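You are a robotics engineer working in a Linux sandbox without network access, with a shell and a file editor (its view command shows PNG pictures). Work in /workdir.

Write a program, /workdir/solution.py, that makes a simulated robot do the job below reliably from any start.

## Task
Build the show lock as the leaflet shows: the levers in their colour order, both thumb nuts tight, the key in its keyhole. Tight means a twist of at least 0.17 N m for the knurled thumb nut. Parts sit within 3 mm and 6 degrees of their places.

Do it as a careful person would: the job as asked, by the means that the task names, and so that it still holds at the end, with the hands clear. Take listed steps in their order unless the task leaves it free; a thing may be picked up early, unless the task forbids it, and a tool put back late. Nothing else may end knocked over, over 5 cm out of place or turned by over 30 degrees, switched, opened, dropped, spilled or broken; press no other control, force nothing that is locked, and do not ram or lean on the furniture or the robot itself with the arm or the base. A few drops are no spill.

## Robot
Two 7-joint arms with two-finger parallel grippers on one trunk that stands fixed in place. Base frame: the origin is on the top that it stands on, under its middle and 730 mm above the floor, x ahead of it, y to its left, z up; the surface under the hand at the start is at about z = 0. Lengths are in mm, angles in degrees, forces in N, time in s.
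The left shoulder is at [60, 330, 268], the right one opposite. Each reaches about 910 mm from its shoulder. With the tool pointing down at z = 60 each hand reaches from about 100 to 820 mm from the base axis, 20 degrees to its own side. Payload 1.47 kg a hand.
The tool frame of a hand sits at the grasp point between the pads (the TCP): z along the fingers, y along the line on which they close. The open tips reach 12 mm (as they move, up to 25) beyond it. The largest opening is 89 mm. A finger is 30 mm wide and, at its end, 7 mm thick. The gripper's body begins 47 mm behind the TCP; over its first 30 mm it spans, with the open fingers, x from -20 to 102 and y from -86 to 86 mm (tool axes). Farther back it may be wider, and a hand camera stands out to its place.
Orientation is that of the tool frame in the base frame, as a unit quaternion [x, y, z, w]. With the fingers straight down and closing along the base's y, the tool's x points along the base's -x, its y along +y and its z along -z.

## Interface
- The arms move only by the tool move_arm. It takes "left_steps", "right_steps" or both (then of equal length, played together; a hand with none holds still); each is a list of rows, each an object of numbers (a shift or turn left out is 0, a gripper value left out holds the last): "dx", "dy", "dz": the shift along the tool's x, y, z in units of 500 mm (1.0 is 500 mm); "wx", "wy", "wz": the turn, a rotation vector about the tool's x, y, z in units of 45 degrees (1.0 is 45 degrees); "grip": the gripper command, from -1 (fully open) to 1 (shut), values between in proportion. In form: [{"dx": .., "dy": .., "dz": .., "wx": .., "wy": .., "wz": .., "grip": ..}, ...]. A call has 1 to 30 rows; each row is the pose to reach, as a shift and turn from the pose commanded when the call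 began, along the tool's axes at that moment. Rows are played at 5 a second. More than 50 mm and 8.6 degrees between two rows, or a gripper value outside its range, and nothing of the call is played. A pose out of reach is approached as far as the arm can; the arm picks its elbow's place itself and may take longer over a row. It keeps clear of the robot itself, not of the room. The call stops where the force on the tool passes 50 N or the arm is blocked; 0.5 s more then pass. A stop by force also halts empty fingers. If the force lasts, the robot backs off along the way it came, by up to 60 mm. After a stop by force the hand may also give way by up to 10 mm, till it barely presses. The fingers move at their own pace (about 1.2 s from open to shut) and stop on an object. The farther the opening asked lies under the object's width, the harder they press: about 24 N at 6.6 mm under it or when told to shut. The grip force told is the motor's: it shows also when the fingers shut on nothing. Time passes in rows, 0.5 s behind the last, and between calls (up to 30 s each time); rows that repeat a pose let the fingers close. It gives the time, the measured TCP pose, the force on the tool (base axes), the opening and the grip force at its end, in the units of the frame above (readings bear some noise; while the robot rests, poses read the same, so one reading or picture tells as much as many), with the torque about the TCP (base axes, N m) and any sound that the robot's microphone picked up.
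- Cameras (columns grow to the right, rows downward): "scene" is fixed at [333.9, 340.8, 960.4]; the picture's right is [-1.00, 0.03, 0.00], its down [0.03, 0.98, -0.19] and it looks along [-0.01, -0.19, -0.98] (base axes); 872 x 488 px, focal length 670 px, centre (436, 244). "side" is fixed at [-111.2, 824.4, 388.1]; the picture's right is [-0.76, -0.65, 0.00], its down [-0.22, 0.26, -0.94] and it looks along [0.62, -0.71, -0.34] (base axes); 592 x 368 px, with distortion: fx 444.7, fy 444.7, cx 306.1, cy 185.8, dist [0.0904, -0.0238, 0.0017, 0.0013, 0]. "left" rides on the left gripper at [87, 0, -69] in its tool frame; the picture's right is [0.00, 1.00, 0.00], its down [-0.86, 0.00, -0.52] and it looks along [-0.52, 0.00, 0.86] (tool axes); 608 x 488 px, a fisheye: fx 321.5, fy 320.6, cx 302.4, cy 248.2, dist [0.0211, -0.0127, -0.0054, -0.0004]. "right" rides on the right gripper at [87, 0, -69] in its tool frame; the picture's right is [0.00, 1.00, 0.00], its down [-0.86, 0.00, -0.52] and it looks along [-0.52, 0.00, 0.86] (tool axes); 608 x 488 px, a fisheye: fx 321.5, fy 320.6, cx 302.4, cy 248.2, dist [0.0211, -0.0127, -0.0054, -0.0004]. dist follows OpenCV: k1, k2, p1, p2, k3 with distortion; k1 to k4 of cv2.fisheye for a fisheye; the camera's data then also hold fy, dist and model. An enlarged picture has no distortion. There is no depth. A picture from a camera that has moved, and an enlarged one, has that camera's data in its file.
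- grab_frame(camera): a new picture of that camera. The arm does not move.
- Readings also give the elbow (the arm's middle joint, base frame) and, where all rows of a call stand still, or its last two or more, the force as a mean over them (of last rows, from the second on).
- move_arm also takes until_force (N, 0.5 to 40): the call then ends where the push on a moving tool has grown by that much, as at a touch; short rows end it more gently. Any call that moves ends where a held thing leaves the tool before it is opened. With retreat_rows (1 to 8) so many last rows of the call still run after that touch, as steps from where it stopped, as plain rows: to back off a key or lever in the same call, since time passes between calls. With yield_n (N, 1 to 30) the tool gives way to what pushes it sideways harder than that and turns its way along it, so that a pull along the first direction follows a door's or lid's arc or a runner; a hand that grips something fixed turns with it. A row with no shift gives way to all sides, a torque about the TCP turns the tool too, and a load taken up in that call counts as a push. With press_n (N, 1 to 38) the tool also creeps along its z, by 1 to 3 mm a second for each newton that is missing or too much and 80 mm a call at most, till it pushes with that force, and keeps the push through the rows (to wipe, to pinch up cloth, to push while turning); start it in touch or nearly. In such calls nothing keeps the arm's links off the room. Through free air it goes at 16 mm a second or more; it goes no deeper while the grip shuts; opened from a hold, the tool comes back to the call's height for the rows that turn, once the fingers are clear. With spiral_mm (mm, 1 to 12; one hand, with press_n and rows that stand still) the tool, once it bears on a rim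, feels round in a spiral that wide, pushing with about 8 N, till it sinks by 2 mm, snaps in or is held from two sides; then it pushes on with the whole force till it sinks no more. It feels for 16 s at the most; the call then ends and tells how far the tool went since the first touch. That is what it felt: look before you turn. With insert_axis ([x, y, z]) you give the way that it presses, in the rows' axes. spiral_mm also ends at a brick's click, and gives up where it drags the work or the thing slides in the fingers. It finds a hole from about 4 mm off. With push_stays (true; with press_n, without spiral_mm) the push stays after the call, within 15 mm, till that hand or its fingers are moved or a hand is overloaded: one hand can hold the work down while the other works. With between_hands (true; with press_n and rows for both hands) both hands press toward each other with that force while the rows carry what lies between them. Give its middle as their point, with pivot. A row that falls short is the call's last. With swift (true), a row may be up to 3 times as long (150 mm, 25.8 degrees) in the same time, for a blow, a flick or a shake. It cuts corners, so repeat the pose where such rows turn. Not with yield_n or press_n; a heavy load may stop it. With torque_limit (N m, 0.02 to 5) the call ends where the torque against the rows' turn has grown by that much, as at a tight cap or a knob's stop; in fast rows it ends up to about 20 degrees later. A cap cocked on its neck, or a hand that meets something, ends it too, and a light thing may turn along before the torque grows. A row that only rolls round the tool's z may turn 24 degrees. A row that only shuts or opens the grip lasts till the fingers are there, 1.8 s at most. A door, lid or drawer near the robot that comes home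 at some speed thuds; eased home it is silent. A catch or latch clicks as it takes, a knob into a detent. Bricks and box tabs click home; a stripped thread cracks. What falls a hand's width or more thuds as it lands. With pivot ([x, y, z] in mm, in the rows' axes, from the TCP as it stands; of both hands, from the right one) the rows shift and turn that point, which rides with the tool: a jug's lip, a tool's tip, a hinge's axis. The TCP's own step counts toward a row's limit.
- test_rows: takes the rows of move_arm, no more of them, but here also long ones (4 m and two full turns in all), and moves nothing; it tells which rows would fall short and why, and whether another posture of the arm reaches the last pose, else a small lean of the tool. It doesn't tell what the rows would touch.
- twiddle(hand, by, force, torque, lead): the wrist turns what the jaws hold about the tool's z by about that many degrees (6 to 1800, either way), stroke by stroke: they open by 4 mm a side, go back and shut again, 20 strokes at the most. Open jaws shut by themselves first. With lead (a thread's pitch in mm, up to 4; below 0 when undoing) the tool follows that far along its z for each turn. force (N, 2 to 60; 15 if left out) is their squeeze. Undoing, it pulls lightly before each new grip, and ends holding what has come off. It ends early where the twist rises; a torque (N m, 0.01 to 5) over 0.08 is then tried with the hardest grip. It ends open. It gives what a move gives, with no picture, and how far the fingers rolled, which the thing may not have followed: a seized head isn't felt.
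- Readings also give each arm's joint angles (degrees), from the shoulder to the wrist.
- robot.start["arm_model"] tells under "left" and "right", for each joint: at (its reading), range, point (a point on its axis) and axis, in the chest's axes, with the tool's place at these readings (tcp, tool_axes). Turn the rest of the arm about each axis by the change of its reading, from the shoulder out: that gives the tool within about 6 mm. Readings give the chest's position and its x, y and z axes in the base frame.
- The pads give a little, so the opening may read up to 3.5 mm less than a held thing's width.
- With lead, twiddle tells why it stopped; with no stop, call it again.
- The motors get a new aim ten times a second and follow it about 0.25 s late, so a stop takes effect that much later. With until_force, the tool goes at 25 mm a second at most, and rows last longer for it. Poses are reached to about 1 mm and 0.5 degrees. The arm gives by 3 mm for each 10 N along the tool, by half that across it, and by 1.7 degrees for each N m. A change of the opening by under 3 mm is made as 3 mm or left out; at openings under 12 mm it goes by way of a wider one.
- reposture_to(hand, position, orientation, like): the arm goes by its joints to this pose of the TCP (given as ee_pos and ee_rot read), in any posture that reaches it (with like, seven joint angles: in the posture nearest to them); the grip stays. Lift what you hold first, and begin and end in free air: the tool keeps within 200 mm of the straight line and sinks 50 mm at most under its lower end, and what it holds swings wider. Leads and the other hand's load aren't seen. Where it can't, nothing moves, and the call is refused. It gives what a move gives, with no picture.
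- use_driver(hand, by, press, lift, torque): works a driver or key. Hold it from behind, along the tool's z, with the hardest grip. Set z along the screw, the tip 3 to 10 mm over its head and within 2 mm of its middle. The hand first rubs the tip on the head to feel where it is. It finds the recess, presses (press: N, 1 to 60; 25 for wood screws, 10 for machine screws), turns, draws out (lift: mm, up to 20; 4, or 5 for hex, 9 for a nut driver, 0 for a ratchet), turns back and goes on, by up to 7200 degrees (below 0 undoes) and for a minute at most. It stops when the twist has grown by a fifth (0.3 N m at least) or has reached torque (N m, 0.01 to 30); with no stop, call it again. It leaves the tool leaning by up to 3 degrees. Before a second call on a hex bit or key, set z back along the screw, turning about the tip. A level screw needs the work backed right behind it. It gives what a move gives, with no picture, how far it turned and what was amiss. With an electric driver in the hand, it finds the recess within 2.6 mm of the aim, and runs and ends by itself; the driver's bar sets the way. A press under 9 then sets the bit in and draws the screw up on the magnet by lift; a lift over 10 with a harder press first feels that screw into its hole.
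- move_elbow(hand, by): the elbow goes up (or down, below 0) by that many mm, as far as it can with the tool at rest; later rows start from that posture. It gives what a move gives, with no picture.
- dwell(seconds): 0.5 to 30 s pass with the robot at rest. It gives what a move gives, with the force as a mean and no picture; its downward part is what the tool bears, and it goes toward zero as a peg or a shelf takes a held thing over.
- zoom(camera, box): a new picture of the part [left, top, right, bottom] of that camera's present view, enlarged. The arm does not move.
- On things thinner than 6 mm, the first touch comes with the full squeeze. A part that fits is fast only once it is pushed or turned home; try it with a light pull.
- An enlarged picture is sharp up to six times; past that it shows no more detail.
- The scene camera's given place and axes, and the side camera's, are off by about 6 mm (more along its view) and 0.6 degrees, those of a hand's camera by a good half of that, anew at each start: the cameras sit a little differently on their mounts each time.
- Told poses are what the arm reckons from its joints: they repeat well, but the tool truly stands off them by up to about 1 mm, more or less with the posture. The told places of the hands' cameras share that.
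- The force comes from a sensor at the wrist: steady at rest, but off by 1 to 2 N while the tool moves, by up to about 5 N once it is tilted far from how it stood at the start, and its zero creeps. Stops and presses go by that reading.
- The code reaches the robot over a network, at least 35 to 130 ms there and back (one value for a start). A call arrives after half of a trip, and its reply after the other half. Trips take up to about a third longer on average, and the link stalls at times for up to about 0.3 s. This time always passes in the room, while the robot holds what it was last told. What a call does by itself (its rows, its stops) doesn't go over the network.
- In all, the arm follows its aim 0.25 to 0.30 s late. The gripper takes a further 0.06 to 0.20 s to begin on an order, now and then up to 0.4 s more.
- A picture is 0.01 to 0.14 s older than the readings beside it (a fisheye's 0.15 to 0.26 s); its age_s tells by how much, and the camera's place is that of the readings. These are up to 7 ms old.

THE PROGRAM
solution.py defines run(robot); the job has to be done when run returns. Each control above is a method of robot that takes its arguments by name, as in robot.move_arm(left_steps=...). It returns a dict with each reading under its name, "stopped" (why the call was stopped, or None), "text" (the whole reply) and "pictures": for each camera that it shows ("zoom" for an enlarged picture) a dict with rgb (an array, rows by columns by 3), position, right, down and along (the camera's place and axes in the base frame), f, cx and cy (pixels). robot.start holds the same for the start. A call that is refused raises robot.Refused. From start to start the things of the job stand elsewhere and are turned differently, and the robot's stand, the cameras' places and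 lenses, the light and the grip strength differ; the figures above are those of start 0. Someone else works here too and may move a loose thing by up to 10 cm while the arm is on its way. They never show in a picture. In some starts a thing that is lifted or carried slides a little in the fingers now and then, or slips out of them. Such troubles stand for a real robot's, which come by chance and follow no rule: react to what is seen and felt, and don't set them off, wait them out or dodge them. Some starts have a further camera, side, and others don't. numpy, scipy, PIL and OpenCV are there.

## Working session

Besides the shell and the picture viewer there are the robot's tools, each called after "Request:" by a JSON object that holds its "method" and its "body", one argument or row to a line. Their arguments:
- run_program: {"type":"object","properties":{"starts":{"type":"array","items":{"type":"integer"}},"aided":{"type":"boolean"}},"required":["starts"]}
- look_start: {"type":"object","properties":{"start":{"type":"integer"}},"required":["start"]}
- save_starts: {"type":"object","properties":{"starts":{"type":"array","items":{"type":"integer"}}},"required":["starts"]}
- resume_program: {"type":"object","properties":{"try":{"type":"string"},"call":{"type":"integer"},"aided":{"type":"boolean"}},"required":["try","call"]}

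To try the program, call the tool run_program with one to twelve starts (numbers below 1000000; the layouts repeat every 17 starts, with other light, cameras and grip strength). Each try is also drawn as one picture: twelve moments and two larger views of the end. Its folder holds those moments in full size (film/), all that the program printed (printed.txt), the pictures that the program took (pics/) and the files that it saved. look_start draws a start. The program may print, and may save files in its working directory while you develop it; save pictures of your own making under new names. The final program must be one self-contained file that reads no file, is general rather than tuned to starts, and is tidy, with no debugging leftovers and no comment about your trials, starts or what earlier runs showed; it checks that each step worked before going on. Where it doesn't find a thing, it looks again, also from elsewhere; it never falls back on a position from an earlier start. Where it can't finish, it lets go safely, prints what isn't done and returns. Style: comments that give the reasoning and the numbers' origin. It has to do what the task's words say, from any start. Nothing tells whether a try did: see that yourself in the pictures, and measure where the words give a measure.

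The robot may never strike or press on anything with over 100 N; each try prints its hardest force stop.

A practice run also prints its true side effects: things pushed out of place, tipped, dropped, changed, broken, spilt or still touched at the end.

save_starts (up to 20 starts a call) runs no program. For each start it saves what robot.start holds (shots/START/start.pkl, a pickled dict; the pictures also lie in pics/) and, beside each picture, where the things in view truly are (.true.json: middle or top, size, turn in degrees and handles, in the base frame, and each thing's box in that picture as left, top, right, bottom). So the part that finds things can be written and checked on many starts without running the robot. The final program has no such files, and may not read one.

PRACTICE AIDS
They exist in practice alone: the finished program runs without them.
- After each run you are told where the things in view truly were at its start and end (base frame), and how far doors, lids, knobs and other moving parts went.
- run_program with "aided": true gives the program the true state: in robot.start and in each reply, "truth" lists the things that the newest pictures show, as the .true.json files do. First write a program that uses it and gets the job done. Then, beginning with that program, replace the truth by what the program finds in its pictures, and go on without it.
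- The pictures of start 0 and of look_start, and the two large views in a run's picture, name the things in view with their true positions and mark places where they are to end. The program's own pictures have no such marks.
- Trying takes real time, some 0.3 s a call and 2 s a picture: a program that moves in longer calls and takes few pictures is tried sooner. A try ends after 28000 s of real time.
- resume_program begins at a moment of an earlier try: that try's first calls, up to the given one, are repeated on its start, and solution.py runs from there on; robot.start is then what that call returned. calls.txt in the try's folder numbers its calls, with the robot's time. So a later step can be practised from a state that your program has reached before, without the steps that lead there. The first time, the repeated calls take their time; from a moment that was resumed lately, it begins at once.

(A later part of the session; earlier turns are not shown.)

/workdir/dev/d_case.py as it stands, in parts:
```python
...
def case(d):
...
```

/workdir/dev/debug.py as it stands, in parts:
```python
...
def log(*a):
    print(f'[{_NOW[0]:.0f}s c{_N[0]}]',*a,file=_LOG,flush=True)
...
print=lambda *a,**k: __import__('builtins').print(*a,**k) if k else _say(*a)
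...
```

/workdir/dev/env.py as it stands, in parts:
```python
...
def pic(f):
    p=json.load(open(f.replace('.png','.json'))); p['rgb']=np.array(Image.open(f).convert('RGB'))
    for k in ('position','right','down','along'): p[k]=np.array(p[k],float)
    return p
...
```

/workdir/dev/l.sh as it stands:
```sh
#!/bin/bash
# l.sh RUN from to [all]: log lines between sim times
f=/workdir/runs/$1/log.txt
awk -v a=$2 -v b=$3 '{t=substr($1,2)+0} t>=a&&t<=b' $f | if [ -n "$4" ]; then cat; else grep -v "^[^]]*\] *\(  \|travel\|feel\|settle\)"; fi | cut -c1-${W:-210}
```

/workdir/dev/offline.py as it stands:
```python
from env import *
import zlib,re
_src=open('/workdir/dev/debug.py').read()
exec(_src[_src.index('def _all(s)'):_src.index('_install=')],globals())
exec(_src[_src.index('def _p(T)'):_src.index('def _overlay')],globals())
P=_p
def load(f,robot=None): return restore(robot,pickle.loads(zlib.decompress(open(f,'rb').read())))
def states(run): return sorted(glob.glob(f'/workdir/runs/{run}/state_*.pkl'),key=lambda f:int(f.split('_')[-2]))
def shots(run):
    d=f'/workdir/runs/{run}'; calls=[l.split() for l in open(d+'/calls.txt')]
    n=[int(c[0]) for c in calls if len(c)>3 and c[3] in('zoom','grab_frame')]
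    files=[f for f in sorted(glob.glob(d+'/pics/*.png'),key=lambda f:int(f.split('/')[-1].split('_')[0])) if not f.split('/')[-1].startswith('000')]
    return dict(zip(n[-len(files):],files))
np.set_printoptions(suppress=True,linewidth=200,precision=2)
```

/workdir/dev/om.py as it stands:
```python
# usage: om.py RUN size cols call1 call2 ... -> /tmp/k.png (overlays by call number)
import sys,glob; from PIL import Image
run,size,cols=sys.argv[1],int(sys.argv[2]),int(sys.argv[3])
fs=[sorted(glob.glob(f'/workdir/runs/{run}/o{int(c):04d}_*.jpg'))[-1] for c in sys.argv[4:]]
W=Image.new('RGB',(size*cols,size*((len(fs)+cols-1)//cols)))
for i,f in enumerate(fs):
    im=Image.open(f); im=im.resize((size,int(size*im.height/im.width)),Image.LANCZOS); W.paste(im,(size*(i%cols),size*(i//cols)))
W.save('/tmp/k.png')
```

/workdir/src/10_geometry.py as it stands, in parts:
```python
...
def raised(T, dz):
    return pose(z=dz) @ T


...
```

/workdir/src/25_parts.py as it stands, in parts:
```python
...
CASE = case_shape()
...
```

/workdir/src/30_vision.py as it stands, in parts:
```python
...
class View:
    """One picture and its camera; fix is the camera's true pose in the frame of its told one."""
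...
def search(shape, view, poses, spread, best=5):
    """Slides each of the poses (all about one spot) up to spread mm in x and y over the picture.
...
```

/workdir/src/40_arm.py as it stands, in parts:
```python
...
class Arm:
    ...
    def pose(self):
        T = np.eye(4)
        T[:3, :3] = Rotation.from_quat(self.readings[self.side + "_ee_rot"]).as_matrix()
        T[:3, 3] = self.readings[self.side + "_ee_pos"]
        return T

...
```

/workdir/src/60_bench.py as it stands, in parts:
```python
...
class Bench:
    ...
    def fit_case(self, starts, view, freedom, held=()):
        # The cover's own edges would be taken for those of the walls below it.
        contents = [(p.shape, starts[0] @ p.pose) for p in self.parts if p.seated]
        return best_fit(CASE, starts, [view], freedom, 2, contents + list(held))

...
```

```bash
cd /workdir && grep -n "inspect\|comb\|=== " runs/025_start100/log.txt | cut -c1-170 | head -26; sed -n 309,364p runs/025_start100/log.txt | grep "feel\|CASE\|COVER" | cut -c1-150; python3 dev/om.py 025_start100 520 3 476 489 504 555 579 692; sed -n 1,58p src/25_parts.py
```

```text
66:[216s c115] plan === latch bar (355.1,318.6,-0.1 y-112.4 l0.0) right cost 2.8 gap 23.4 pick [ 65. 670.  28.   2.   0.   0.  -0.] place [ 57. 432.  51.  33.]
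90:[282s c152] inspect >>> latch bar [0.3 1.2] [-0.1  0.3  0.   0.2 -0.  -1.2]
93:[287s c157] plan === bolt (354.4,51.3,0.2 y88.0 l0.2) right cost 1.7 gap 47.4 pick [ 55. 512.  32. 123.   0.   0.  -0.] place [ 62. 435.  54. -62.]
113:[335s c185] inspect >>> bolt [1.  0.6] [ 0.7  0.2  0.6  0.   0.2 -0.5]
114:[335s c187] plan === sleeve (432.5,-49.6,-0.1 y-67.4 l0.1) right cost 1.4 gap 25.0 pick [ 37. 469.  38. -14.  -0.  -0.  -0.] place [ 68. 476.  61. -68.]
135:[378s c217] inspect >>> sleeve [0.7 1.7] [ 0.1 -0.7  0.1 -0.   0.1  1.7]
136:[378s c219] plan === follower (400.5,-109.2,0.0 y91.6 l0.1) right cost 1.1 gap 23.6 pick [ 33. 406.  51.  19.   0.   0.  -0.] place [ 65. 538.  73. -15.]
157:[419s c247] inspect >>> follower [0.4 0.4] [  -0.2   -0.3    0.2   -0.3    0.1 -179.7]
158:[419s c249] plan === red lever (427.6,215.8,18.0 y-0.0 l0.1) right cost 4.1 gap 40.0 pick [ 54. 674.  42. 126.   0.   0.  -0.] place [ 64. 464.  50.  26.]
177:[464s c277] inspect >>> red lever [0.1 0.1] [-0.  -0.1  0.  -0.   0.   0.1]
178:[464s c279] plan === blue lever (427.7,112.0,18.2 y0.0 l0.1) right cost 2.2 gap 40.0 pick [ 48. 593.  42. 132.   0.   0.  -0.] place [ 64. 464.  53.  26.]
197:[507s c306] inspect >>> blue lever [0.4 0.2] [ 0.2 -0.2  0.2 -0.  -0.   0.2]
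198:[507s c308] plan === gold lever (427.8,7.9,18.1 y0.0 l0.1) right cost 2.2 gap 40.0 pick [ 41. 520.  42. 139.   0.   0.  -0.] place [ 64. 464.  56.  26.]
217:[553s c337] inspect >>> gold lever [0.2 0.2] [-0.1 -0.1  0.1 -0.   0.1  0.2]
218:[553s c339] plan === green lever (427.7,164.0,18.3 y-0.0 l0.1) right cost 2.2 gap 40.0 pick [ 51. 632.  42. 129.  -0.   0.   0.] place [ 64. 464.  59.  26.]
237:[595s c366] inspect >>> green lever [0.5 0.6] [-0.   0.5  0.2 -0.   0.  -0.6]
238:[595s c368] plan === purple lever (427.8,60.0,18.4 y-0.0 l0.1) right cost 2.2 gap 40.0 pick [ 45. 555.  42. 135.   0.   0.  -0.] place [ 64. 464.  61.  26.]
259:[653s c401] comb done
262:[654s c404] inspect >>> purple lever [0.3 0.3] [-0.2  0.1  0.2 -0.   0.  -0.3]
263:[654s c406] plan === collar (89.6,72.4,17.9 y-0.5 l0.0) right cost 5.6 gap 25.0 pick [ 86. 404.  44.  -6.   0.   0.  -0.] place [ 66. 507.  67.   4.]
282:[694s c432] inspect >>> collar [0.4 0.1] [-0.4  0.1 -0.  -0.1 -0.  80. ]
283:[694s c434] plan === cover (301.7,-112.8,17.1 y-83.3 l14.4) right cost 1.3 gap 27.0 pick [ 40. 330.  51.  56.  -1.  14.   0.] place [ 64. 494.  80.  25.]
301:[738s c457] plan === cover (180.0,-60.0,0.0 y-120.0 l0.0) right cost 1.1 gap 27.0 pick [ 64. 299.  33.  -4.  -0.  -0.   0.] place [ 64. 494.  80.  25.]
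376:[849s c534] plan === cover (220.0,-100.0,0.0 y-120.0 l0.0) left cost 4.4 gap 27.0 pick [-68. 464.  33. -52.   0.  -0.  -0.] place [-45. 303.  80. -45.]
428:[948s c592] plan === cover (220.0,-80.0,0.0 y-60.0 l0.0) left cost 5.2 gap 27.0 pick [-67. 435.  33.   7.   0.  -0.  -0.] place [-45. 303.  80. -45.]
504:[1072s c671] plan === cover (160.0,-40.0,0.0 y-60.0 l0.0) right cost 8.3 gap 27.0 pick [ 70. 317.  33.  50.  -0.   0.  -0.] place [ 64. 494.  80.  26.]
[760s c471]   fit COVER 0.95 (263.0,111.6,111.8 y-90.2 l0.1)
[760s c472]   fit CASE 0.93 (263.4,111.8,-0.0 y-90.1 l0.1)
[764s c474] feel left -0.32 off [ 0.01  0.44 -0.31 -0.15  0.09 -0.04] F [0.0, 0.3, -0.4]
[765s c476]   fit COVER 0.97 (263.1,111.5,64.8 y-90.2 l0.1)
[765s c477]   fit CASE 0.94 (263.3,111.6,0.0 y-90.2 l0.0)
[768s c478] feel left 4.95 off [ 0.25 -0.92  4.94  0.16 -0.16 -0.  ] F [0.0, 0.0, 0.1]
[769s c479] feel left 4.85 off [ 0.05 -0.12  4.85  0.    0.    0.  ] F [-0.2, -0.2, 0.6]
[772s c482]   fit COVER 0.95 (263.5,111.4,64.8 y-90.2 l0.5)
[772s c483]   fit CASE 0.90 (263.3,111.7,0.0 y-90.1 l0.0)
[776s c485] feel left 8.44 off [-0.13 -0.25  8.44 -0.08  0.08  0.  ] F [-0.2, 0.4, -0.9]
[778s c486] feel left 8.24 off [-0.05 -0.16  8.24  0.08 -0.08 -0.  ] F [-0.4, -0.4, -0.1]
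[781s c489]   fit COVER 0.95 (263.8,112.0,65.3 y-90.1 l1.6)
[781s c490]   fit CASE 0.94 (263.3,111.6,0.0 y-90.1 l0.0)
[784s c492] feel left 10.38 off [ 0.46 -0.16 10.37  0.08 -0.08 -0.  ] F [-0.2, -0.4, 0.4]
[786s c493] feel left 10.28 off [ 0.47 -0.04 10.27 -0.08  0.08  0.  ] F [-0.1, -0.2, 0.6]
[788s c496]   fit COVER 0.96 (263.6,113.1,65.1 y-90.1 l0.2)
[788s c497]   fit CASE 0.92 (263.4,111.6,0.1 y-90.1 l0.0)
[793s c499] feel left 7.52 off [ 0.04 -0.3   7.53  0.32 -0.16 -0.01] F [0.1, 0.2, -0.7]
[794s c500] feel left 6.72 off [ 0.19  0.47  6.72  0.24 -0.08 -0.01] F [-0.1, 0.4, -0.6]
[796s c501] feel left 6.63 off [-0.04 -0.3   6.63 -0.25  0.57 -0.07] F [-0.2, -0.3, 0.6]
[799s c504]   fit COVER 0.96 (263.4,111.8,65.0 y-90.2 l3.1)
[799s c505]   fit CASE 0.91 (263.1,111.8,0.1 y-90.2 l0.0)
[804s c508] feel left 8.51 off [ 0.91  0.07  8.46 -0.    0.    0.  ] F [-0.3, -0.1, 0.1]
[806s c509] feel left 8.51 off [0.71 0.17 8.48 0.01 0.   0.16] F [-0.1, -0.3, 0.5]
[808s c512]   fit COVER 0.96 (264.0,111.3,64.2 y-90.2 l0.4)
[808s c513]   fit CASE 0.98 (263.3,111.3,0.0 y-90.1 l0.0)
[813s c515] feel left 8.36 off [ 0.85 -0.31  8.32  0.15 -0.32 -0.17] F [0.0, 0.3, -0.2]
[814s c516] feel left 7.66 off [ 1.47  0.68  7.54  0.08  0.08 -0.01] F [1.1, -0.5, -0.5]
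[815s c517] feel left 7.46 off [ 0.45 -0.32  7.46 -0.08 -0.08  0.01] F [0.3, -0.5, 0.3]
# ---------------------------------------------------------------------------------------
# The lock. The case's frame: middle of its board on the table, x toward the notched wall
# ---------------------------------------------------------------------------------------

FLOOR, RIM, COVER_TOP, STUD_TOP = 22.7, 46.7, 50.75, 62.0
PIVOT, FOLLOWER_SEAT, KEYWAY = (-22, 2), (-45, 26), (2, -27)
STUDS = (-50, -32), (50, 19.5)


def case_shape():
    wall = outline([64, -9.6], [61.1, -9.6], arc(58.7, -40.7, 2.4, 0, -90),
                   arc(-58.7, -40.7, 2.4, -90, -180), arc(-58.7, 40.7, 2.4, 180, 90),
                   arc(58.7, 40.7, 2.4, 90, 0), arc(58.7, 40.7, 5.3, 0, 90),
                   arc(-58.7, 40.7, 5.3, 90, 180), arc(-58.7, -40.7, 5.3, 180, 270),
                   arc(58.7, -40.7, 5.3, 270, 360))
    fittings = [Prism(arc(*FOLLOWER_SEAT, 9.6), FLOOR, 26.2, [arc(*FOLLOWER_SEAT, 7.8)]),
                Prism(outline(arc(*KEYWAY, 10.4, -72, 252), arc(*KEYWAY, 8.1, 247, -67)),
                      FLOOR, 26.7),
                Prism(arc(*PIVOT, 3), FLOOR, 44, edges=""),
                Prism(arc(*PIVOT, 1.85), FLOOR, 46.5)]
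    fittings += [Prism(arc(4, y, 1.15), FLOOR, 32.9) for y in (27.4, 38.6)]
    for stud in STUDS:
        fittings += [Prism(arc(*stud, 4.7), FLOOR, 46.9),
                     Prism(arc(*stud, 3), FLOOR, STUD_TOP - 1.5, edges=""),
                     Prism(arc(*stud, 2), FLOOR, STUD_TOP)]
    return Shape(Prism(rect(-84.75, 84.75, -61.75, 61.75), 0, 19.05),
                 Prism(rect(-64, 64, -46, 46, 5.3), 19.05, FLOOR, edges="foot"),
                 Prism(wall, FLOOR, RIM), Prism(rect(61.1, 64, 13.6, 25.3), FLOOR, RIM),
                 *fittings, spacing=1.5)


CASE = case_shape()
LATCH = Shape(Prism(outline([-50.85, -5.9], [-46.2, -5.9], [-46.2, -2.93], [23.15, -2.93],
                            [23.15, 2.93], [-46.2, 2.93], [-46.2, 5.9], [-50.85, 5.9]), 0, 7.65),
              Prism(outline([23.15, -6.83], [50.8, -6.83], [50.8, -5], [40.8, 6.83], [23.15, 6.83]),
                    0, 19.6), spacing=0.7)
BOLT = Shape(Prism(outline([-55.6, -7.93], arc(-19.9, -9.93, 4.95, 156, 24), [18.25, -7.93],
                           [18.25, 7.93], [-55.6, 7.93]),
                   0, 3.75, [rect(-47.17, -28.35, -3.48, 3.48, 3.47)]),
             Prism(rect(18.25, 55.57, -10.8, 10.8), 1.4, 20.35, edges="top foot"),
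             Prism(rect(19, 55, -10, 10), 0, 1.4, edges=""),
             Prism(rect(-5, -0.93, -2.35, 2.35), 0, 21.25), spacing=0.8)
FOLLOWER = Shape(Prism(arc(0, 0, 6.83), 0.4, 9.45, edges="foot"),
                 Prism(outline(arc(0, 0, 9.47, -71.3, 71.3), arc(0, 11.1, 3.05, 0, 180),
                               arc(0, 0, 9.47, 108.7, 251.3), arc(0, -11.1, 3.05, 180, 360)),
                       9.45, 16.4, edges="top foot"),
                 Prism(arc(0, 0, 6.83), 16.4, 32, [rect(-4.07, 4.07, -4.07, 4.07)]), spacing=0.5)
SLEEVE = Shape(Prism(outline(arc(0, 0, 7.46, -72.1, 252.1), arc(0, 0, 3.82, 233, -53)), 0.2, 23.1,
                     edges="top foot"), spacing=0.4)
LEVER = Shape(Prism(outline(arc(-21, 0, 8.47, 110, 250), [-4.5, -15], arc(25.9, -11.9, 3.1, -90, 0),
                            arc(25.9, 11.9, 3.1, 0, 90), [-4.5, 15]), 0, 3,
                    [arc(-21, 0, 3.48), rect(4.5, 11.45, -9.15, 5.65),
                     rect(16.5, 23.45, -9.15, 5.65)]), spacing=0.7)
COLLAR = Shape(Prism(arc(0, 0, 7.5), 0.4, 4.6, [arc(0, 0, 3.45)], "top foot"), spacing=0.4)
COVER = Shape(Prism(rect(-64, 64, -46, 46, 5.15), 0, 3.95,
                    [arc(*FOLLOWER_SEAT, 7.8), keyhole(*KEYWAY, 4.2, 5.1, 12.55),
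                     *(arc(*stud, 3.72) for stud in STUDS)], "top foot"),
              Prism(arc(-4, 10, 7), 3.95, 18.6, edges=""),
```

View /tmp/k.png

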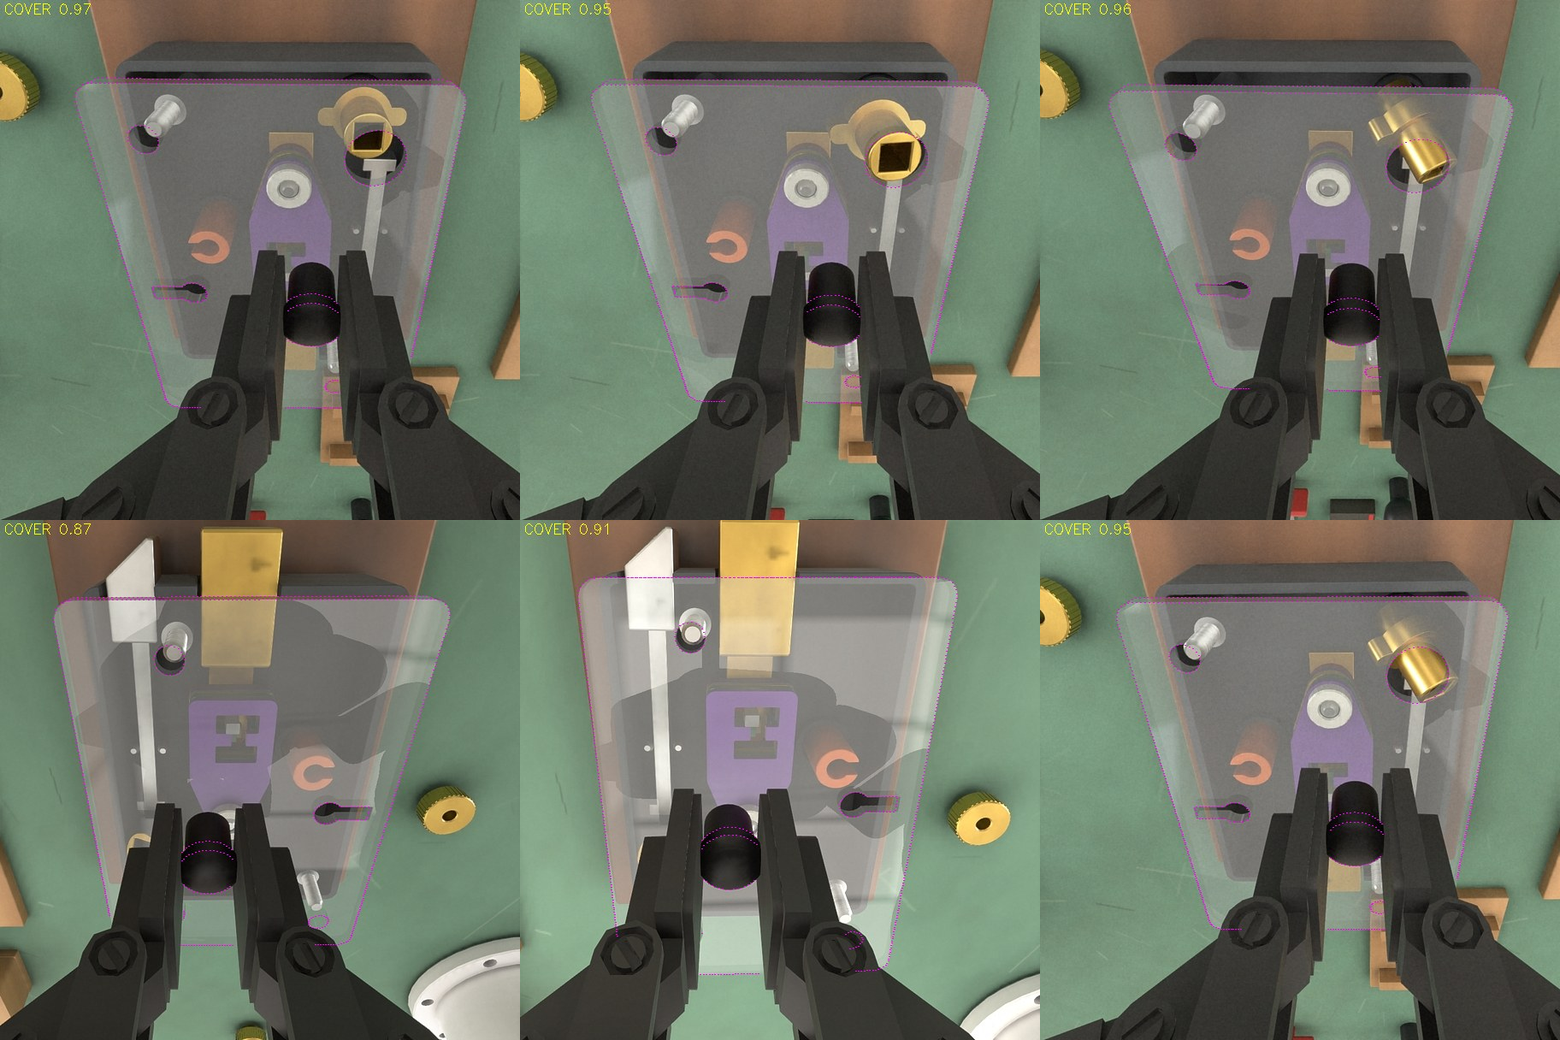

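```bash
cd /workdir && python3 - <<'EOF'
import glob,re
for f in sorted(glob.glob('runs/02[0-5]_*/log.txt')):
    L=open(f).read().split('\n'); on=False; out=[]
    for l in L:
        if 'plan ===' in l: on='=== cover' in l; n=0
        if on and 'look_at_held' in l: n+=1; out.append('|') if n>=3 else 0
        m=re.search(r'feel left (\S+)',l)
        if on and m and n>=3: out.append(m[1])
        if on and 'inspect >>>' in l: on=False
    if out: print(f.split('/')[1][2:],' '.join(out)[:70],end=' ;; ')
EOF
echo; W=170 dev/l.sh 025_start102 140 215 all | grep -v "test:" | tail -40
```

```text
0_start51 | 1.44 ;; 0_start52 | 1.57 ;; 1_start68 | 1.43 ;; 3_start69 | 1.07 ;; 3_start70 | 15.47 1.77 ;; 3_start71 | 1.70 ;; 3_start72 | 1.50 ;; 3_start73 | 1.37 ;; 3_start74 | 1.83 ;; 3_start75 | 1.68 ;; 3_start76 | 1.46 ;; 3_start78 | 1.51 ;; 3_start80 | 1.51 ;; 3_start81 | 1.80 ;; 3_start85 | 1.39 ;; 4_start86 | 1.61 ;; 4_start88 | 1.67 ;; 4_start92 | 1.34 ;; 4_start93 | 1.29 ;; 4_start96 | 1.86 ;; 4_start97 | 1.42 ;; 4_start98 | 1.43 ;; 4_start99 | 1.34 ;; 5_start100 | 4.95 4.85 | 8.44 8.24 | 10.38 10.28 | 7.52 6.72 6.63 | 8.51 8.51 | 8 ;; 5_start101 | 1.57 ;; 5_start102 | 1.61 ;; 5_start103 | 1.38 ;; 5_start104 | 14.84 1.44 ;; 5_start105 | 14.43 1.23 ;; 5_start106 | 1.80 ;; 5_start107 | 1.37 ;; 5_start108 | 0.95 ;; 5_start109 | 1.88 ;; 5_start110 | 1.34 ;; 5_start111 | 1.55 ;; 
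[183s c110]   fit CASE 0.23 (368.5,178.4,-0.7 y90.9 l0.2)
[183s c110]   fit CASE 0.17 (371.8,177.9,1.4 y84.4 l0.2)
[195s c112] travel right [ 63. 534. 238. -56.] J [ 54.   5.  15. 113. -23.  55.  75.] elbow [  95. -258.  555.]
[196s c114]   fit CASE 0.11 (234.2,32.3,-1.1 y-8.5 l0.0)
[196s c114]   fit CASE 0.11 (235.1,32.2,0.4 y-11.8 l0.0)
[196s c114]   fit CASE 0.27 (264.4,129.8,-1.2 y16.4 l0.6)
[196s c114]   fit CASE 0.17 (261.7,129.7,-3.0 y9.6 l0.1)
[196s c114]   fit CASE 0.21 (244.2,257.7,0.5 y98.1 l0.1)
[196s c114]   fit CASE 0.12 (236.6,223.6,3.8 y22.2 l0.1)
[196s c114]   fit CASE 0.28 (328.3,36.2,-4.5 y16.4 l0.3)
[196s c114]   fit CASE 0.17 (336.6,34.1,0.2 y23.9 l0.1)
[196s c114]   fit CASE 0.59 (292.6,138.4,-0.7 y16.5 l1.0)
[196s c114]   fit CASE 0.34 (296.5,136.8,0.4 y9.9 l0.1)
[196s c114]   fit CASE 0.14 (264.3,231.6,-0.7 y16.5 l0.1)
[196s c114]   fit CASE 0.16 (297.0,259.0,-10.4 y15.8 l0.1)
[196s c114]   fit CASE 0.25 (340.4,40.5,1.0 y16.5 l0.2)
[196s c114]   fit CASE 0.17 (346.1,35.8,-2.5 y9.2 l0.1)
[196s c114]   fit CASE 0.25 (333.3,154.7,-1.5 y16.5 l0.8)
[196s c114]   fit CASE 0.21 (342.2,157.3,-1.3 y20.3 l0.3)
[196s c114]   fit CASE 0.16 (371.0,177.4,-4.1 y90.9 l0.1)
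[196s c114]   fit CASE 0.16 (377.0,177.7,-0.4 y96.8 l0.1)
[208s c116] travel right [ 63. 537. 238. -14.] J [ 50.  -0.  15. 122.  -8.  39.  21.] elbow [  82. -283.  561.]
[209s c118]   fit CASE 0.12 (219.9,110.0,0.6 y28.8 l0.0)
[209s c118]   fit CASE 0.15 (205.6,108.0,1.1 y24.9 l0.2)
[209s c118]   fit CASE 0.24 (264.4,127.9,-1.5 y16.6 l0.3)
[209s c118]   fit CASE 0.15 (263.4,128.3,-0.4 y9.0 l0.0)
[209s c118]   fit CASE 0.18 (267.1,241.3,4.6 y16.5 l1.9)
[209s c118]   fit CASE 0.21 (244.3,258.6,3.5 y96.8 l0.1)
[209s c118]   fit CASE 0.20 (328.9,44.4,-1.1 y11.6 l0.1)
[209s c118]   fit CASE 0.21 (326.9,43.4,-0.2 y16.7 l0.2)
[209s c118]   fit CASE 0.55 (297.5,142.6,0.2 y16.5 l1.4)
[209s c118]   fit CASE 0.29 (299.8,135.7,-0.6 y9.1 l0.1)
[209s c118]   fit CASE 0.18 (267.1,241.3,4.6 y16.5 l1.9)
[209s c118]   fit CASE 0.09 (265.7,251.1,2.2 y24.2 l0.2)
[209s c118]   fit CASE 0.22 (355.5,54.9,3.5 y15.1 l0.0)
[209s c118]   fit CASE 0.27 (372.3,97.0,2.4 y90.9 l0.5)
[209s c118]   fit CASE 0.26 (331.9,152.6,-0.3 y16.5 l1.2)
[209s c118]   fit CASE 0.19 (345.7,153.3,-1.9 y12.2 l0.2)
[209s c118]   fit CASE 0.21 (371.8,178.0,-0.5 y91.0 l0.0)
[209s c118]   fit CASE 0.16 (372.9,216.0,-1.3 y87.8 l0.1)
```

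```bash
cd /workdir && W=200 dev/l.sh 025_start109 838 875 all | tail -14; W=200 dev/l.sh 025_start101 205 230 all | tail -8; grep -n "self.ending\|\.ending" src/*.py dev/debug.py dev/drops.py | cut -c1-150
```

```text
[838s c518]   fit CASE 0.82 (194.4,123.9,-0.1 y100.0 l0.0)
[841s c520] settle [ 0.02 -0.2   0.26 -0.29  0.09 -0.07]
[843s c521] feel left 0.11 off [ 0.37 -0.25  0.11  0.1  -0.06  0.  ] F [-0.1, 0.1, 0.0]
[848s c525]   fit CASE 0.84 (194.7,123.9,0.0 y99.9 l0.2)
[848s c526]   fit COLLAR 0.99 (195.8,101.9,41.3 y-0.1 l0.1)
[848s c526] inspect >>> collar [0.6 0.1] [   0.1    0.6    0.     0.1   -0.  -100. ]
[848s c528] plan === cover (381.1,32.5,14.4 y94.5 l14.9) left cost 1.2 gap 27.0 pick [-43. 427.  47. -42.   2.  15.  -0.] place [-59. 246.  80. -21.]
[854s c530] travel left [-42. 412. 160. -43.] J [ 26. -13.  13. 146.  22.  37. -63.] elbow [ 41. 326. 565.]
[855s c532]   fit COVER 0.79 (380.5,33.4,15.5 y94.8 l13.8)
[860s c535] feel left -0.14 off [-0.2  -0.45 -0.14  0.07  0.11 -0.05] F [-0.5, 0.4, 0.0]
[862s c536] settle [-0.04  0.04  0.04  0.07  0.11 -0.05]
[863s c537] install TROUBLE the fingers do not hold the cover as they should
[863s c537] PRINT Another attempt is needed: the fingers do not hold the cover as they should.
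[870s c540] recover done
[209s c125] travel left [ 55. 400. 330.  -0.] J [-150.   45.  122.  113.  -37.   94.   34.] elbow [-80. 464. 494.]
[212s c126]    reposture_to {'hand': 'left', 'position': [289.43057454041843, 657.7608177155967, 330.0], 'like': [-55.0, -20, 0, 120, 0, 75, np.float64(-0.08239893261389852)], 'orientation': [0.887342
[214s c130] plan === latch bar (278.9,390.7,-0.2 y-133.2 l0.2) left cost 9.5 gap 23.4 pick [  9. 192.  28.  38.   0.  -0.   0.] place [-37. 399.  51. 126.]
[221s c132] travel left [  9. 191. 144.  38.] J [-30. -64.  23. 173.  22.  70.  20.] elbow [-139.  193.  442.]
[222s c134]   fit LATCH 1.00 (279.9,389.8,-0.2 y-133.4 l0.2)
[227s c138] fall_short TROUBLE the left arm has fallen short of its goal
[227s c138] PRINT Another attempt is needed: the left arm has fallen short of its goal.
[230s c140] recover done
src/60_bench.py:34:        self.ending = None  # how that part is to go in
src/65_plan.py:117:        ways, every = self.approaches(part), [e for e in self.endings(part) if e.cost < np.inf]
src/65_plan.py:125:            self.ending = self.first_in_reach(part, direct, lambda plan: at_part(plan) + at_case(plan))
src/65_plan.py:126:            if self.ending:
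src/65_plan.py:127:                return self.ending
src/65_plan.py:128:            self.ending = self.first_in_reach(part, endings, at_case)
src/65_plan.py:129:            if self.ending:
src/65_plan.py:189:        room, grip, then = self.map.room(self.ribs_and_things(part), 45), self.held, self.ending
src/70_build.py:150:        slide = between(self.ending.grip.pose, self.held.pose)
src/70_build.py:194:        start, home = (self.case.pose @ part.seat @ pushing(self.ending.grip, out)
src/70_build.py:207:            T = self.case.pose @ part.seat @ self.ending.grip.pose
src/70_build.py:241:            arm.set_gap(self.ending.grip.width + 1.5 * SLACK)
src/70_build.py:242:            arm.travel(hover(self.where(part) @ self.ending.grip.pose))
src/70_build.py:245:            self.reach_down(arm, part, self.where(part) @ self.ending.grip.pose)
src/70_build.py:264:        if self.ending and on_its_way(part, T):
src/70_build.py:268:            return self.use(self.ending.arm)
```

```bash
cd /workdir && W=150 dev/l.sh 025_start102 125 178 all | grep -v "recognise" | tail -24; W=150 dev/l.sh 025_start102 209 330 all | grep -v " 0\.[0-4][0-9] (" | head -30; sed -n 536,541p runs/025_start109/calls.txt | cut -c1-200; W=170 dev/l.sh 025_start109 863 900 all | head -14; grep -h "calibrate" runs/02[3-5]*/log.txt | awk '{print $4}' | sort | uniq -c
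```

```text
[128s c78] travel left [-65. 432. 277. 137.] J [ 47.  11.  30.  96. -20.  98. 151.] elbow [110. 237. 546.]
[139s c83] travel left [ 55. 400. 331.  -0.] J [ -1. -23. -44. 115. -16.  82.  14.] elbow [-19. 366. 553.]
[143s c84]    reposture_to {'hand': 'left', 'position': [289.33057454041847, 657.7608177155967, 330.0], 'like': [-150, 44, 121, 113, -37, 94, 33], 'or
[152s c87] travel right [ 60. 541. 179. 139.] J [  28.   26.   35.   95.   -8.   71. -134.] elbow [ 192. -225.  513.]
[153s c89]   fit CASE 0.63 (294.3,147.9,4.2 y16.5 l0.3)
[158s c91] travel right [ 67. 580. 179.  68.] J [ 40.  24.  28.  99.  -1.  57. -69.] elbow [ 167. -209.  518.]
[159s c93]   fit CASE 0.99 (298.6,145.8,9.5 y16.5 l0.3)
[164s c95] travel right [ 56. 528. 179.  -0.] J [ 41.   8.  15. 120.  -3.  43.   2.] elbow [ 118. -261.  552.]
[165s c97]   fit CASE 0.95 (299.9,142.5,9.4 y16.4 l0.3)
[170s c99] travel right [ 59. 491. 179. -68.] J [ 49.   5.  14. 121. -14.  52.  80.] elbow [ 101. -264.  555.]
[171s c101]   fit CASE 0.65 (297.1,141.6,5.4 y16.3 l0.9)
[176s c103] travel right [  60.  585.  179. -139.] J [ 57.  32.   7.  81. -10.  76. 145.] elbow [ 161. -160.  491.]
[177s c105]   fit CASE 0.61 (295.0,142.2,4.5 y16.4 l1.9)
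[177s c105] calibrate TROUBLE the right camera could not be calibrated on the case
[177s c105] PRINT Another attempt is needed: the right camera could not be calibrated on the case.
[209s c118]   fit CASE 0.55 (297.5,142.6,0.2 y16.5 l1.4)
[221s c120] travel right [ 64. 536. 237.  35.] J [ 47.   2.  13. 119.  18.  45. -50.] elbow [  92. -278.  559.]
[235s c124] travel right [ 64. 523. 239. 139.] J [  46.   25.   17.   82.    5.   90. -142.] elbow [ 167. -198.  512.]
[236s c126]   fit CASE 0.84 (296.5,146.1,8.6 y16.5 l0.4)
[236s c126] find_case (296.5,146.1,8.6 y16.5 l0.4)
[236s c126] recover done
[253s c129] travel right [-25. 400. 330.  90.] J [  1. -17. -22. 116.  -6.  80. -85.] elbow [  23. -350.  563.]
[254s c130]    reposture_to {'hand': 'right', 'position': [422.4231148146599, -498.94730469627973, 330.0], 'like': [-25.0, -20, 0, 120, 0, 75, np.floa
[256s c132] travel left [ 55. 400. 330.  -0.] J [-149.   45.  121.  113.  -37.   94.   34.] elbow [-79. 466. 494.]
[260s c133]    reposture_to {'hand': 'left', 'position': [289.33057454041847, 657.7608177155967, 330.0], 'like': [-55.0, -20, 0, 120, 0, 75, np.float6
[267s c135] travel left [-35. 300. 277. 138.] J [-42. -56.  63. 123.  21.  99. 107.] elbow [-79. 143. 453.]
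[272s c139] travel left [-35. 400. 330.  90.] J [-34. -31.  54. 115.  24.  85.  68.] elbow [-20. 225. 535.]
[275s c140]    reposture_to {'hand': 'left', 'position': [385.9157540633288, 98.33777680018883, 330.0], 'like': [35.40874361015133, -20, 0, 120, 0, 75
[281s c142] travel left [ 14. 238. 278. 139.] J [  3. -27.  -3. 134. -14.  98. 155.] elbow [-26. 337. 553.]
[286s c146] travel left [  3. 429. 277. 137.] J [  5.  10.   0.  97. -15.  97. 148.] elbow [160. 321. 548.]
[291s c150] travel left [-27. 469. 277. 137.] J [ 24.  18.  14.  86. -19. 101. 149.] elbow [183. 261. 530.]
[296s c154] travel left [-50. 545. 278.  93.] J [ 39.  19.  27.  89. -35.  85. 115.] elbow [154. 224. 530.]
[300s c158] travel left [-65. 433. 276. 137.] J [ 48.  12.  30.  96. -20.  99. 152.] elbow [112. 234. 545.]
[311s c163] travel left [ 55. 400. 330.  -0.] J [ -1. -23. -44. 116. -16.  82.  15.] elbow [-21. 365. 552.]
[316s c164]    reposture_to {'hand': 'left', 'position': [289.33057454041847, 657.7608177155967, 330.0], 'like': [-150, 44, 121, 113, -37, 94, 33], 'o
[324s c167] travel right [ 60. 544. 188. 139.] J [  29.   26.   34.   94.   -8.   72. -134.] elbow [ 190. -223.  514.]
[325s c169]   fit CASE 1.00 (295.4,146.1,8.8 y16.4 l0.3)
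[330s c171] travel right [ 67. 583. 188.  69.] J [ 41.  24.  27.  97.  -1.  59. -70.] elbow [ 165. -207.  518.]
536 861.5 s move_arm
537 863.0 s move_arm
538 864.6 s dwell
539 865.8 s move_arm
540 869.5 s move_arm
541 870.0 s test_rows
[863s c537] install TROUBLE the fingers do not hold the cover as they should
[863s c537] PRINT Another attempt is needed: the fingers do not hold the cover as they should.
[870s c540] recover done
[878s c543] travel left [ 55. 401. 330.  -0.] J [-29. -16. -22. 116.  -6.  80.   6.] elbow [ 19. 329. 563.]
[882s c544]    reposture_to {'hand': 'left', 'position': [289.53057454041846, 657.5608177155966, 330.0], 'like': [-150, 44, 121, 113, -37, 94, 33], 'orientation': [0.8870
[882s c546] plan === cover (380.5,33.4,15.5 y94.8 l13.8) right cost 4.3 gap 27.0 pick [ 50. 481.  49.  45.   1. -14.   0.] place [ 74. 466.  80.  25.]
[894s c549] travel right [ 51. 493. 163.  44.] J [ 24.  19.  34. 105. -19.  71. -29.] elbow [ 174. -247.  530.]
[895s c551]   fit COVER 0.11 (389.4,29.1,15.9 y90.8 l13.6)
[899s c553] travel right [ 49. 487. 199.  54.] J [  8.  -1.  35. 127.  24.  47. -76.] elbow [  92. -295.  562.]
[900s c556] fallen? cover [341.  83.  23.] True 0.98 (350.9,82.4,8.4 y89.6 l8.7)
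[900s c557] fallen? cover [187.  39.  23.] True 0.55 (184.0,98.0,18.6 y-80.7 l2.7)
[900s c558] fallen? cover [181. 141.  23.] True 0.66 (190.1,124.2,39.3 y98.7 l3.2)
      1 Another
      1 TROUBLE
     32 left
     32 right
```

```bash
cd /workdir/dev && cat ../src/00_head.py && cat > t_cal.py <<'EOF'
from offline import *
import sys,time
for run in sys.argv[1:]:
  sh=shots(run); L=open(f'/workdir/runs/{run}/log.txt').read().split('\n'); b=load(states(run)[0]); res=[]
  for i,l in enumerate(L):
    if 'calibrate' in l and 'PRINT' not in l:
      cs=[m for m in (re.match(r'\[\d+s c(\d+)\]   fit CASE (\S+) \(.*,(\S+) y',x) for x in L[max(0,i-18):i]) if m][-5:]
      for m in cs:
        if 'zoom' not in sh.get(int(m[1]),''): continue
        view=View(pic(sh[int(m[1])]))
        t=time.time()
        starts=[search(CASE,view,[raised(b.case.pose,h)@pose(yaw=a) for a in (-2,0,2)],20)[0] for h in range(-15,16,3)]
        f=b.fit_case(starts,view,(20,20,20,2,2,5)); res.append(f'{m[2]}>{f.score:.2f}({f.pose[2,3]:.0f})')
  print(run,' '.join(res),round(time.time()-t,1))
EOF
python3 t_cal.py 025_start102 025_start100 025_start101 025_start104 025_start105 025_start106 025_start107 025_start108 025_start110 025_start111
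```

```text
"""Builds the show lock as its leaflet shows.

The hand cameras do all the seeing. Each thing has an edge model; colour says where to look,
and fitting the model to an enlarged picture says exactly where it is. The cameras are first
calibrated on the lock case. Before a part goes in, the part in the fingers and the case are
measured from the same spot, so that slips and the arm's own errors cancel. Every step is
checked by touch and by sight before the next begins.

Sizes were measured on close pictures of the parts, seats on the leaflet's view from above.
"""
from collections import Counter, namedtuple
from contextlib import suppress
from dataclasses import dataclass, field
from functools import cache, cached_property
from itertools import chain, compress, islice, product

import cv2
import numpy as np
from numpy.linalg import inv
from scipy.optimize import least_squares
from scipy.spatial import ConvexHull
from scipy.spatial.transform import Rotation


class Trouble(Exception):
    """A step did not work out; it may be worth another attempt."""


class OutOfReach(Trouble):
    """It will not work out as long as the case stands where it does."""


025_start102 0.98>0.98(-2) 0.94>0.94(-2) 0.97>0.97(-2) 0.99>0.99(-3) 0.99>0.99(-2) 0.63>1.00(9) 0.99>0.99(9) 0.95>0.95(9) 0.65>0.94(9) 0.61>0.99(9) 1.00>1.00(9) 0.99>0.99(9) 0.96>0.96(9) 0.95>0.93(9) 0.99>0.99(9) 0.9
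025_start100 0.90>0.90(3) 0.96>0.96(3) 0.93>0.93(2) 0.94>0.94(3) 1.00>1.00(3) 1.00>1.00(5) 0.89>0.89(4) 1.00>1.00(4) 0.99>0.97(4) 0.95>0.95(5) 0.8
025_start101 0.98>0.98(-2) 0.96>0.93(-2) 0.94>0.94(-2) 0.98>0.98(-2) 1.00>1.00(-2) 1.00>1.00(1) 0.95>0.94(1) 1.00>1.00(2) 0.99>0.97(2) 1.00>1.00(1) 0.9
025_start104 0.99>0.99(-1) 0.97>0.94(-1) 0.96>0.96(-2) 0.98>0.98(-1) 0.99>0.99(-1) 1.00>1.00(2) 0.89>0.89(2) 0.99>0.99(2) 0.99>0.97(2) 1.00>1.00(3) 0.8
025_start105 0.94>0.94(4) 0.94>0.94(4) 0.95>0.95(4) 0.99>0.99(4) 1.00>1.00(4) 1.00>1.00(3) 0.96>0.96(2) 0.99>0.98(2) 0.94>0.93(2) 1.00>1.00(3) 0.8
025_start106 0.94>0.94(-2) 0.93>0.91(-2) 0.96>0.96(-2) 0.96>0.96(-2) 1.00>1.00(-2) 1.00>1.00(3) 0.94>0.93(3) 0.98>0.98(3) 0.99>0.97(3) 0.96>0.96(3) 0.7
025_start107 0.99>0.99(-3) 0.95>0.93(-4) 0.87>0.87(-4) 0.98>0.98(-3) 1.00>1.00(-4) 1.00>1.00(-2) 0.92>0.92(-3) 0.99>0.99(-3) 1.00>0.97(-3) 0.97>0.97(-2) 0.7
025_start108 0.98>0.98(-8) 0.91>0.89(-9) 0.96>0.95(-9) 0.96>0.96(-9) 1.00>1.00(-8) 1.00>1.00(5) 0.90>0.89(4) 1.00>1.00(4) 1.00>0.97(4) 1.00>1.00(4) 0.7
025_start110 0.94>0.93(-4) 0.89>0.86(-4) 0.92>0.92(-5) 0.94>0.93(-4) 1.00>1.00(-4) 1.00>1.00(-5) 0.87>0.84(-5) 0.99>0.99(-5) 0.92>0.88(-5) 0.95>0.95(-5) 0.8
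025_start111 0.99>0.99(6) 0.91>0.91(5) 0.89>0.89(5) 0.93>0.93(6) 0.98>0.98(6) 1.00>1.00(5) 0.89>0.88(5) 0.99>0.99(4) 0.99>0.96(5) 0.99>0.99(6) 0.9
```

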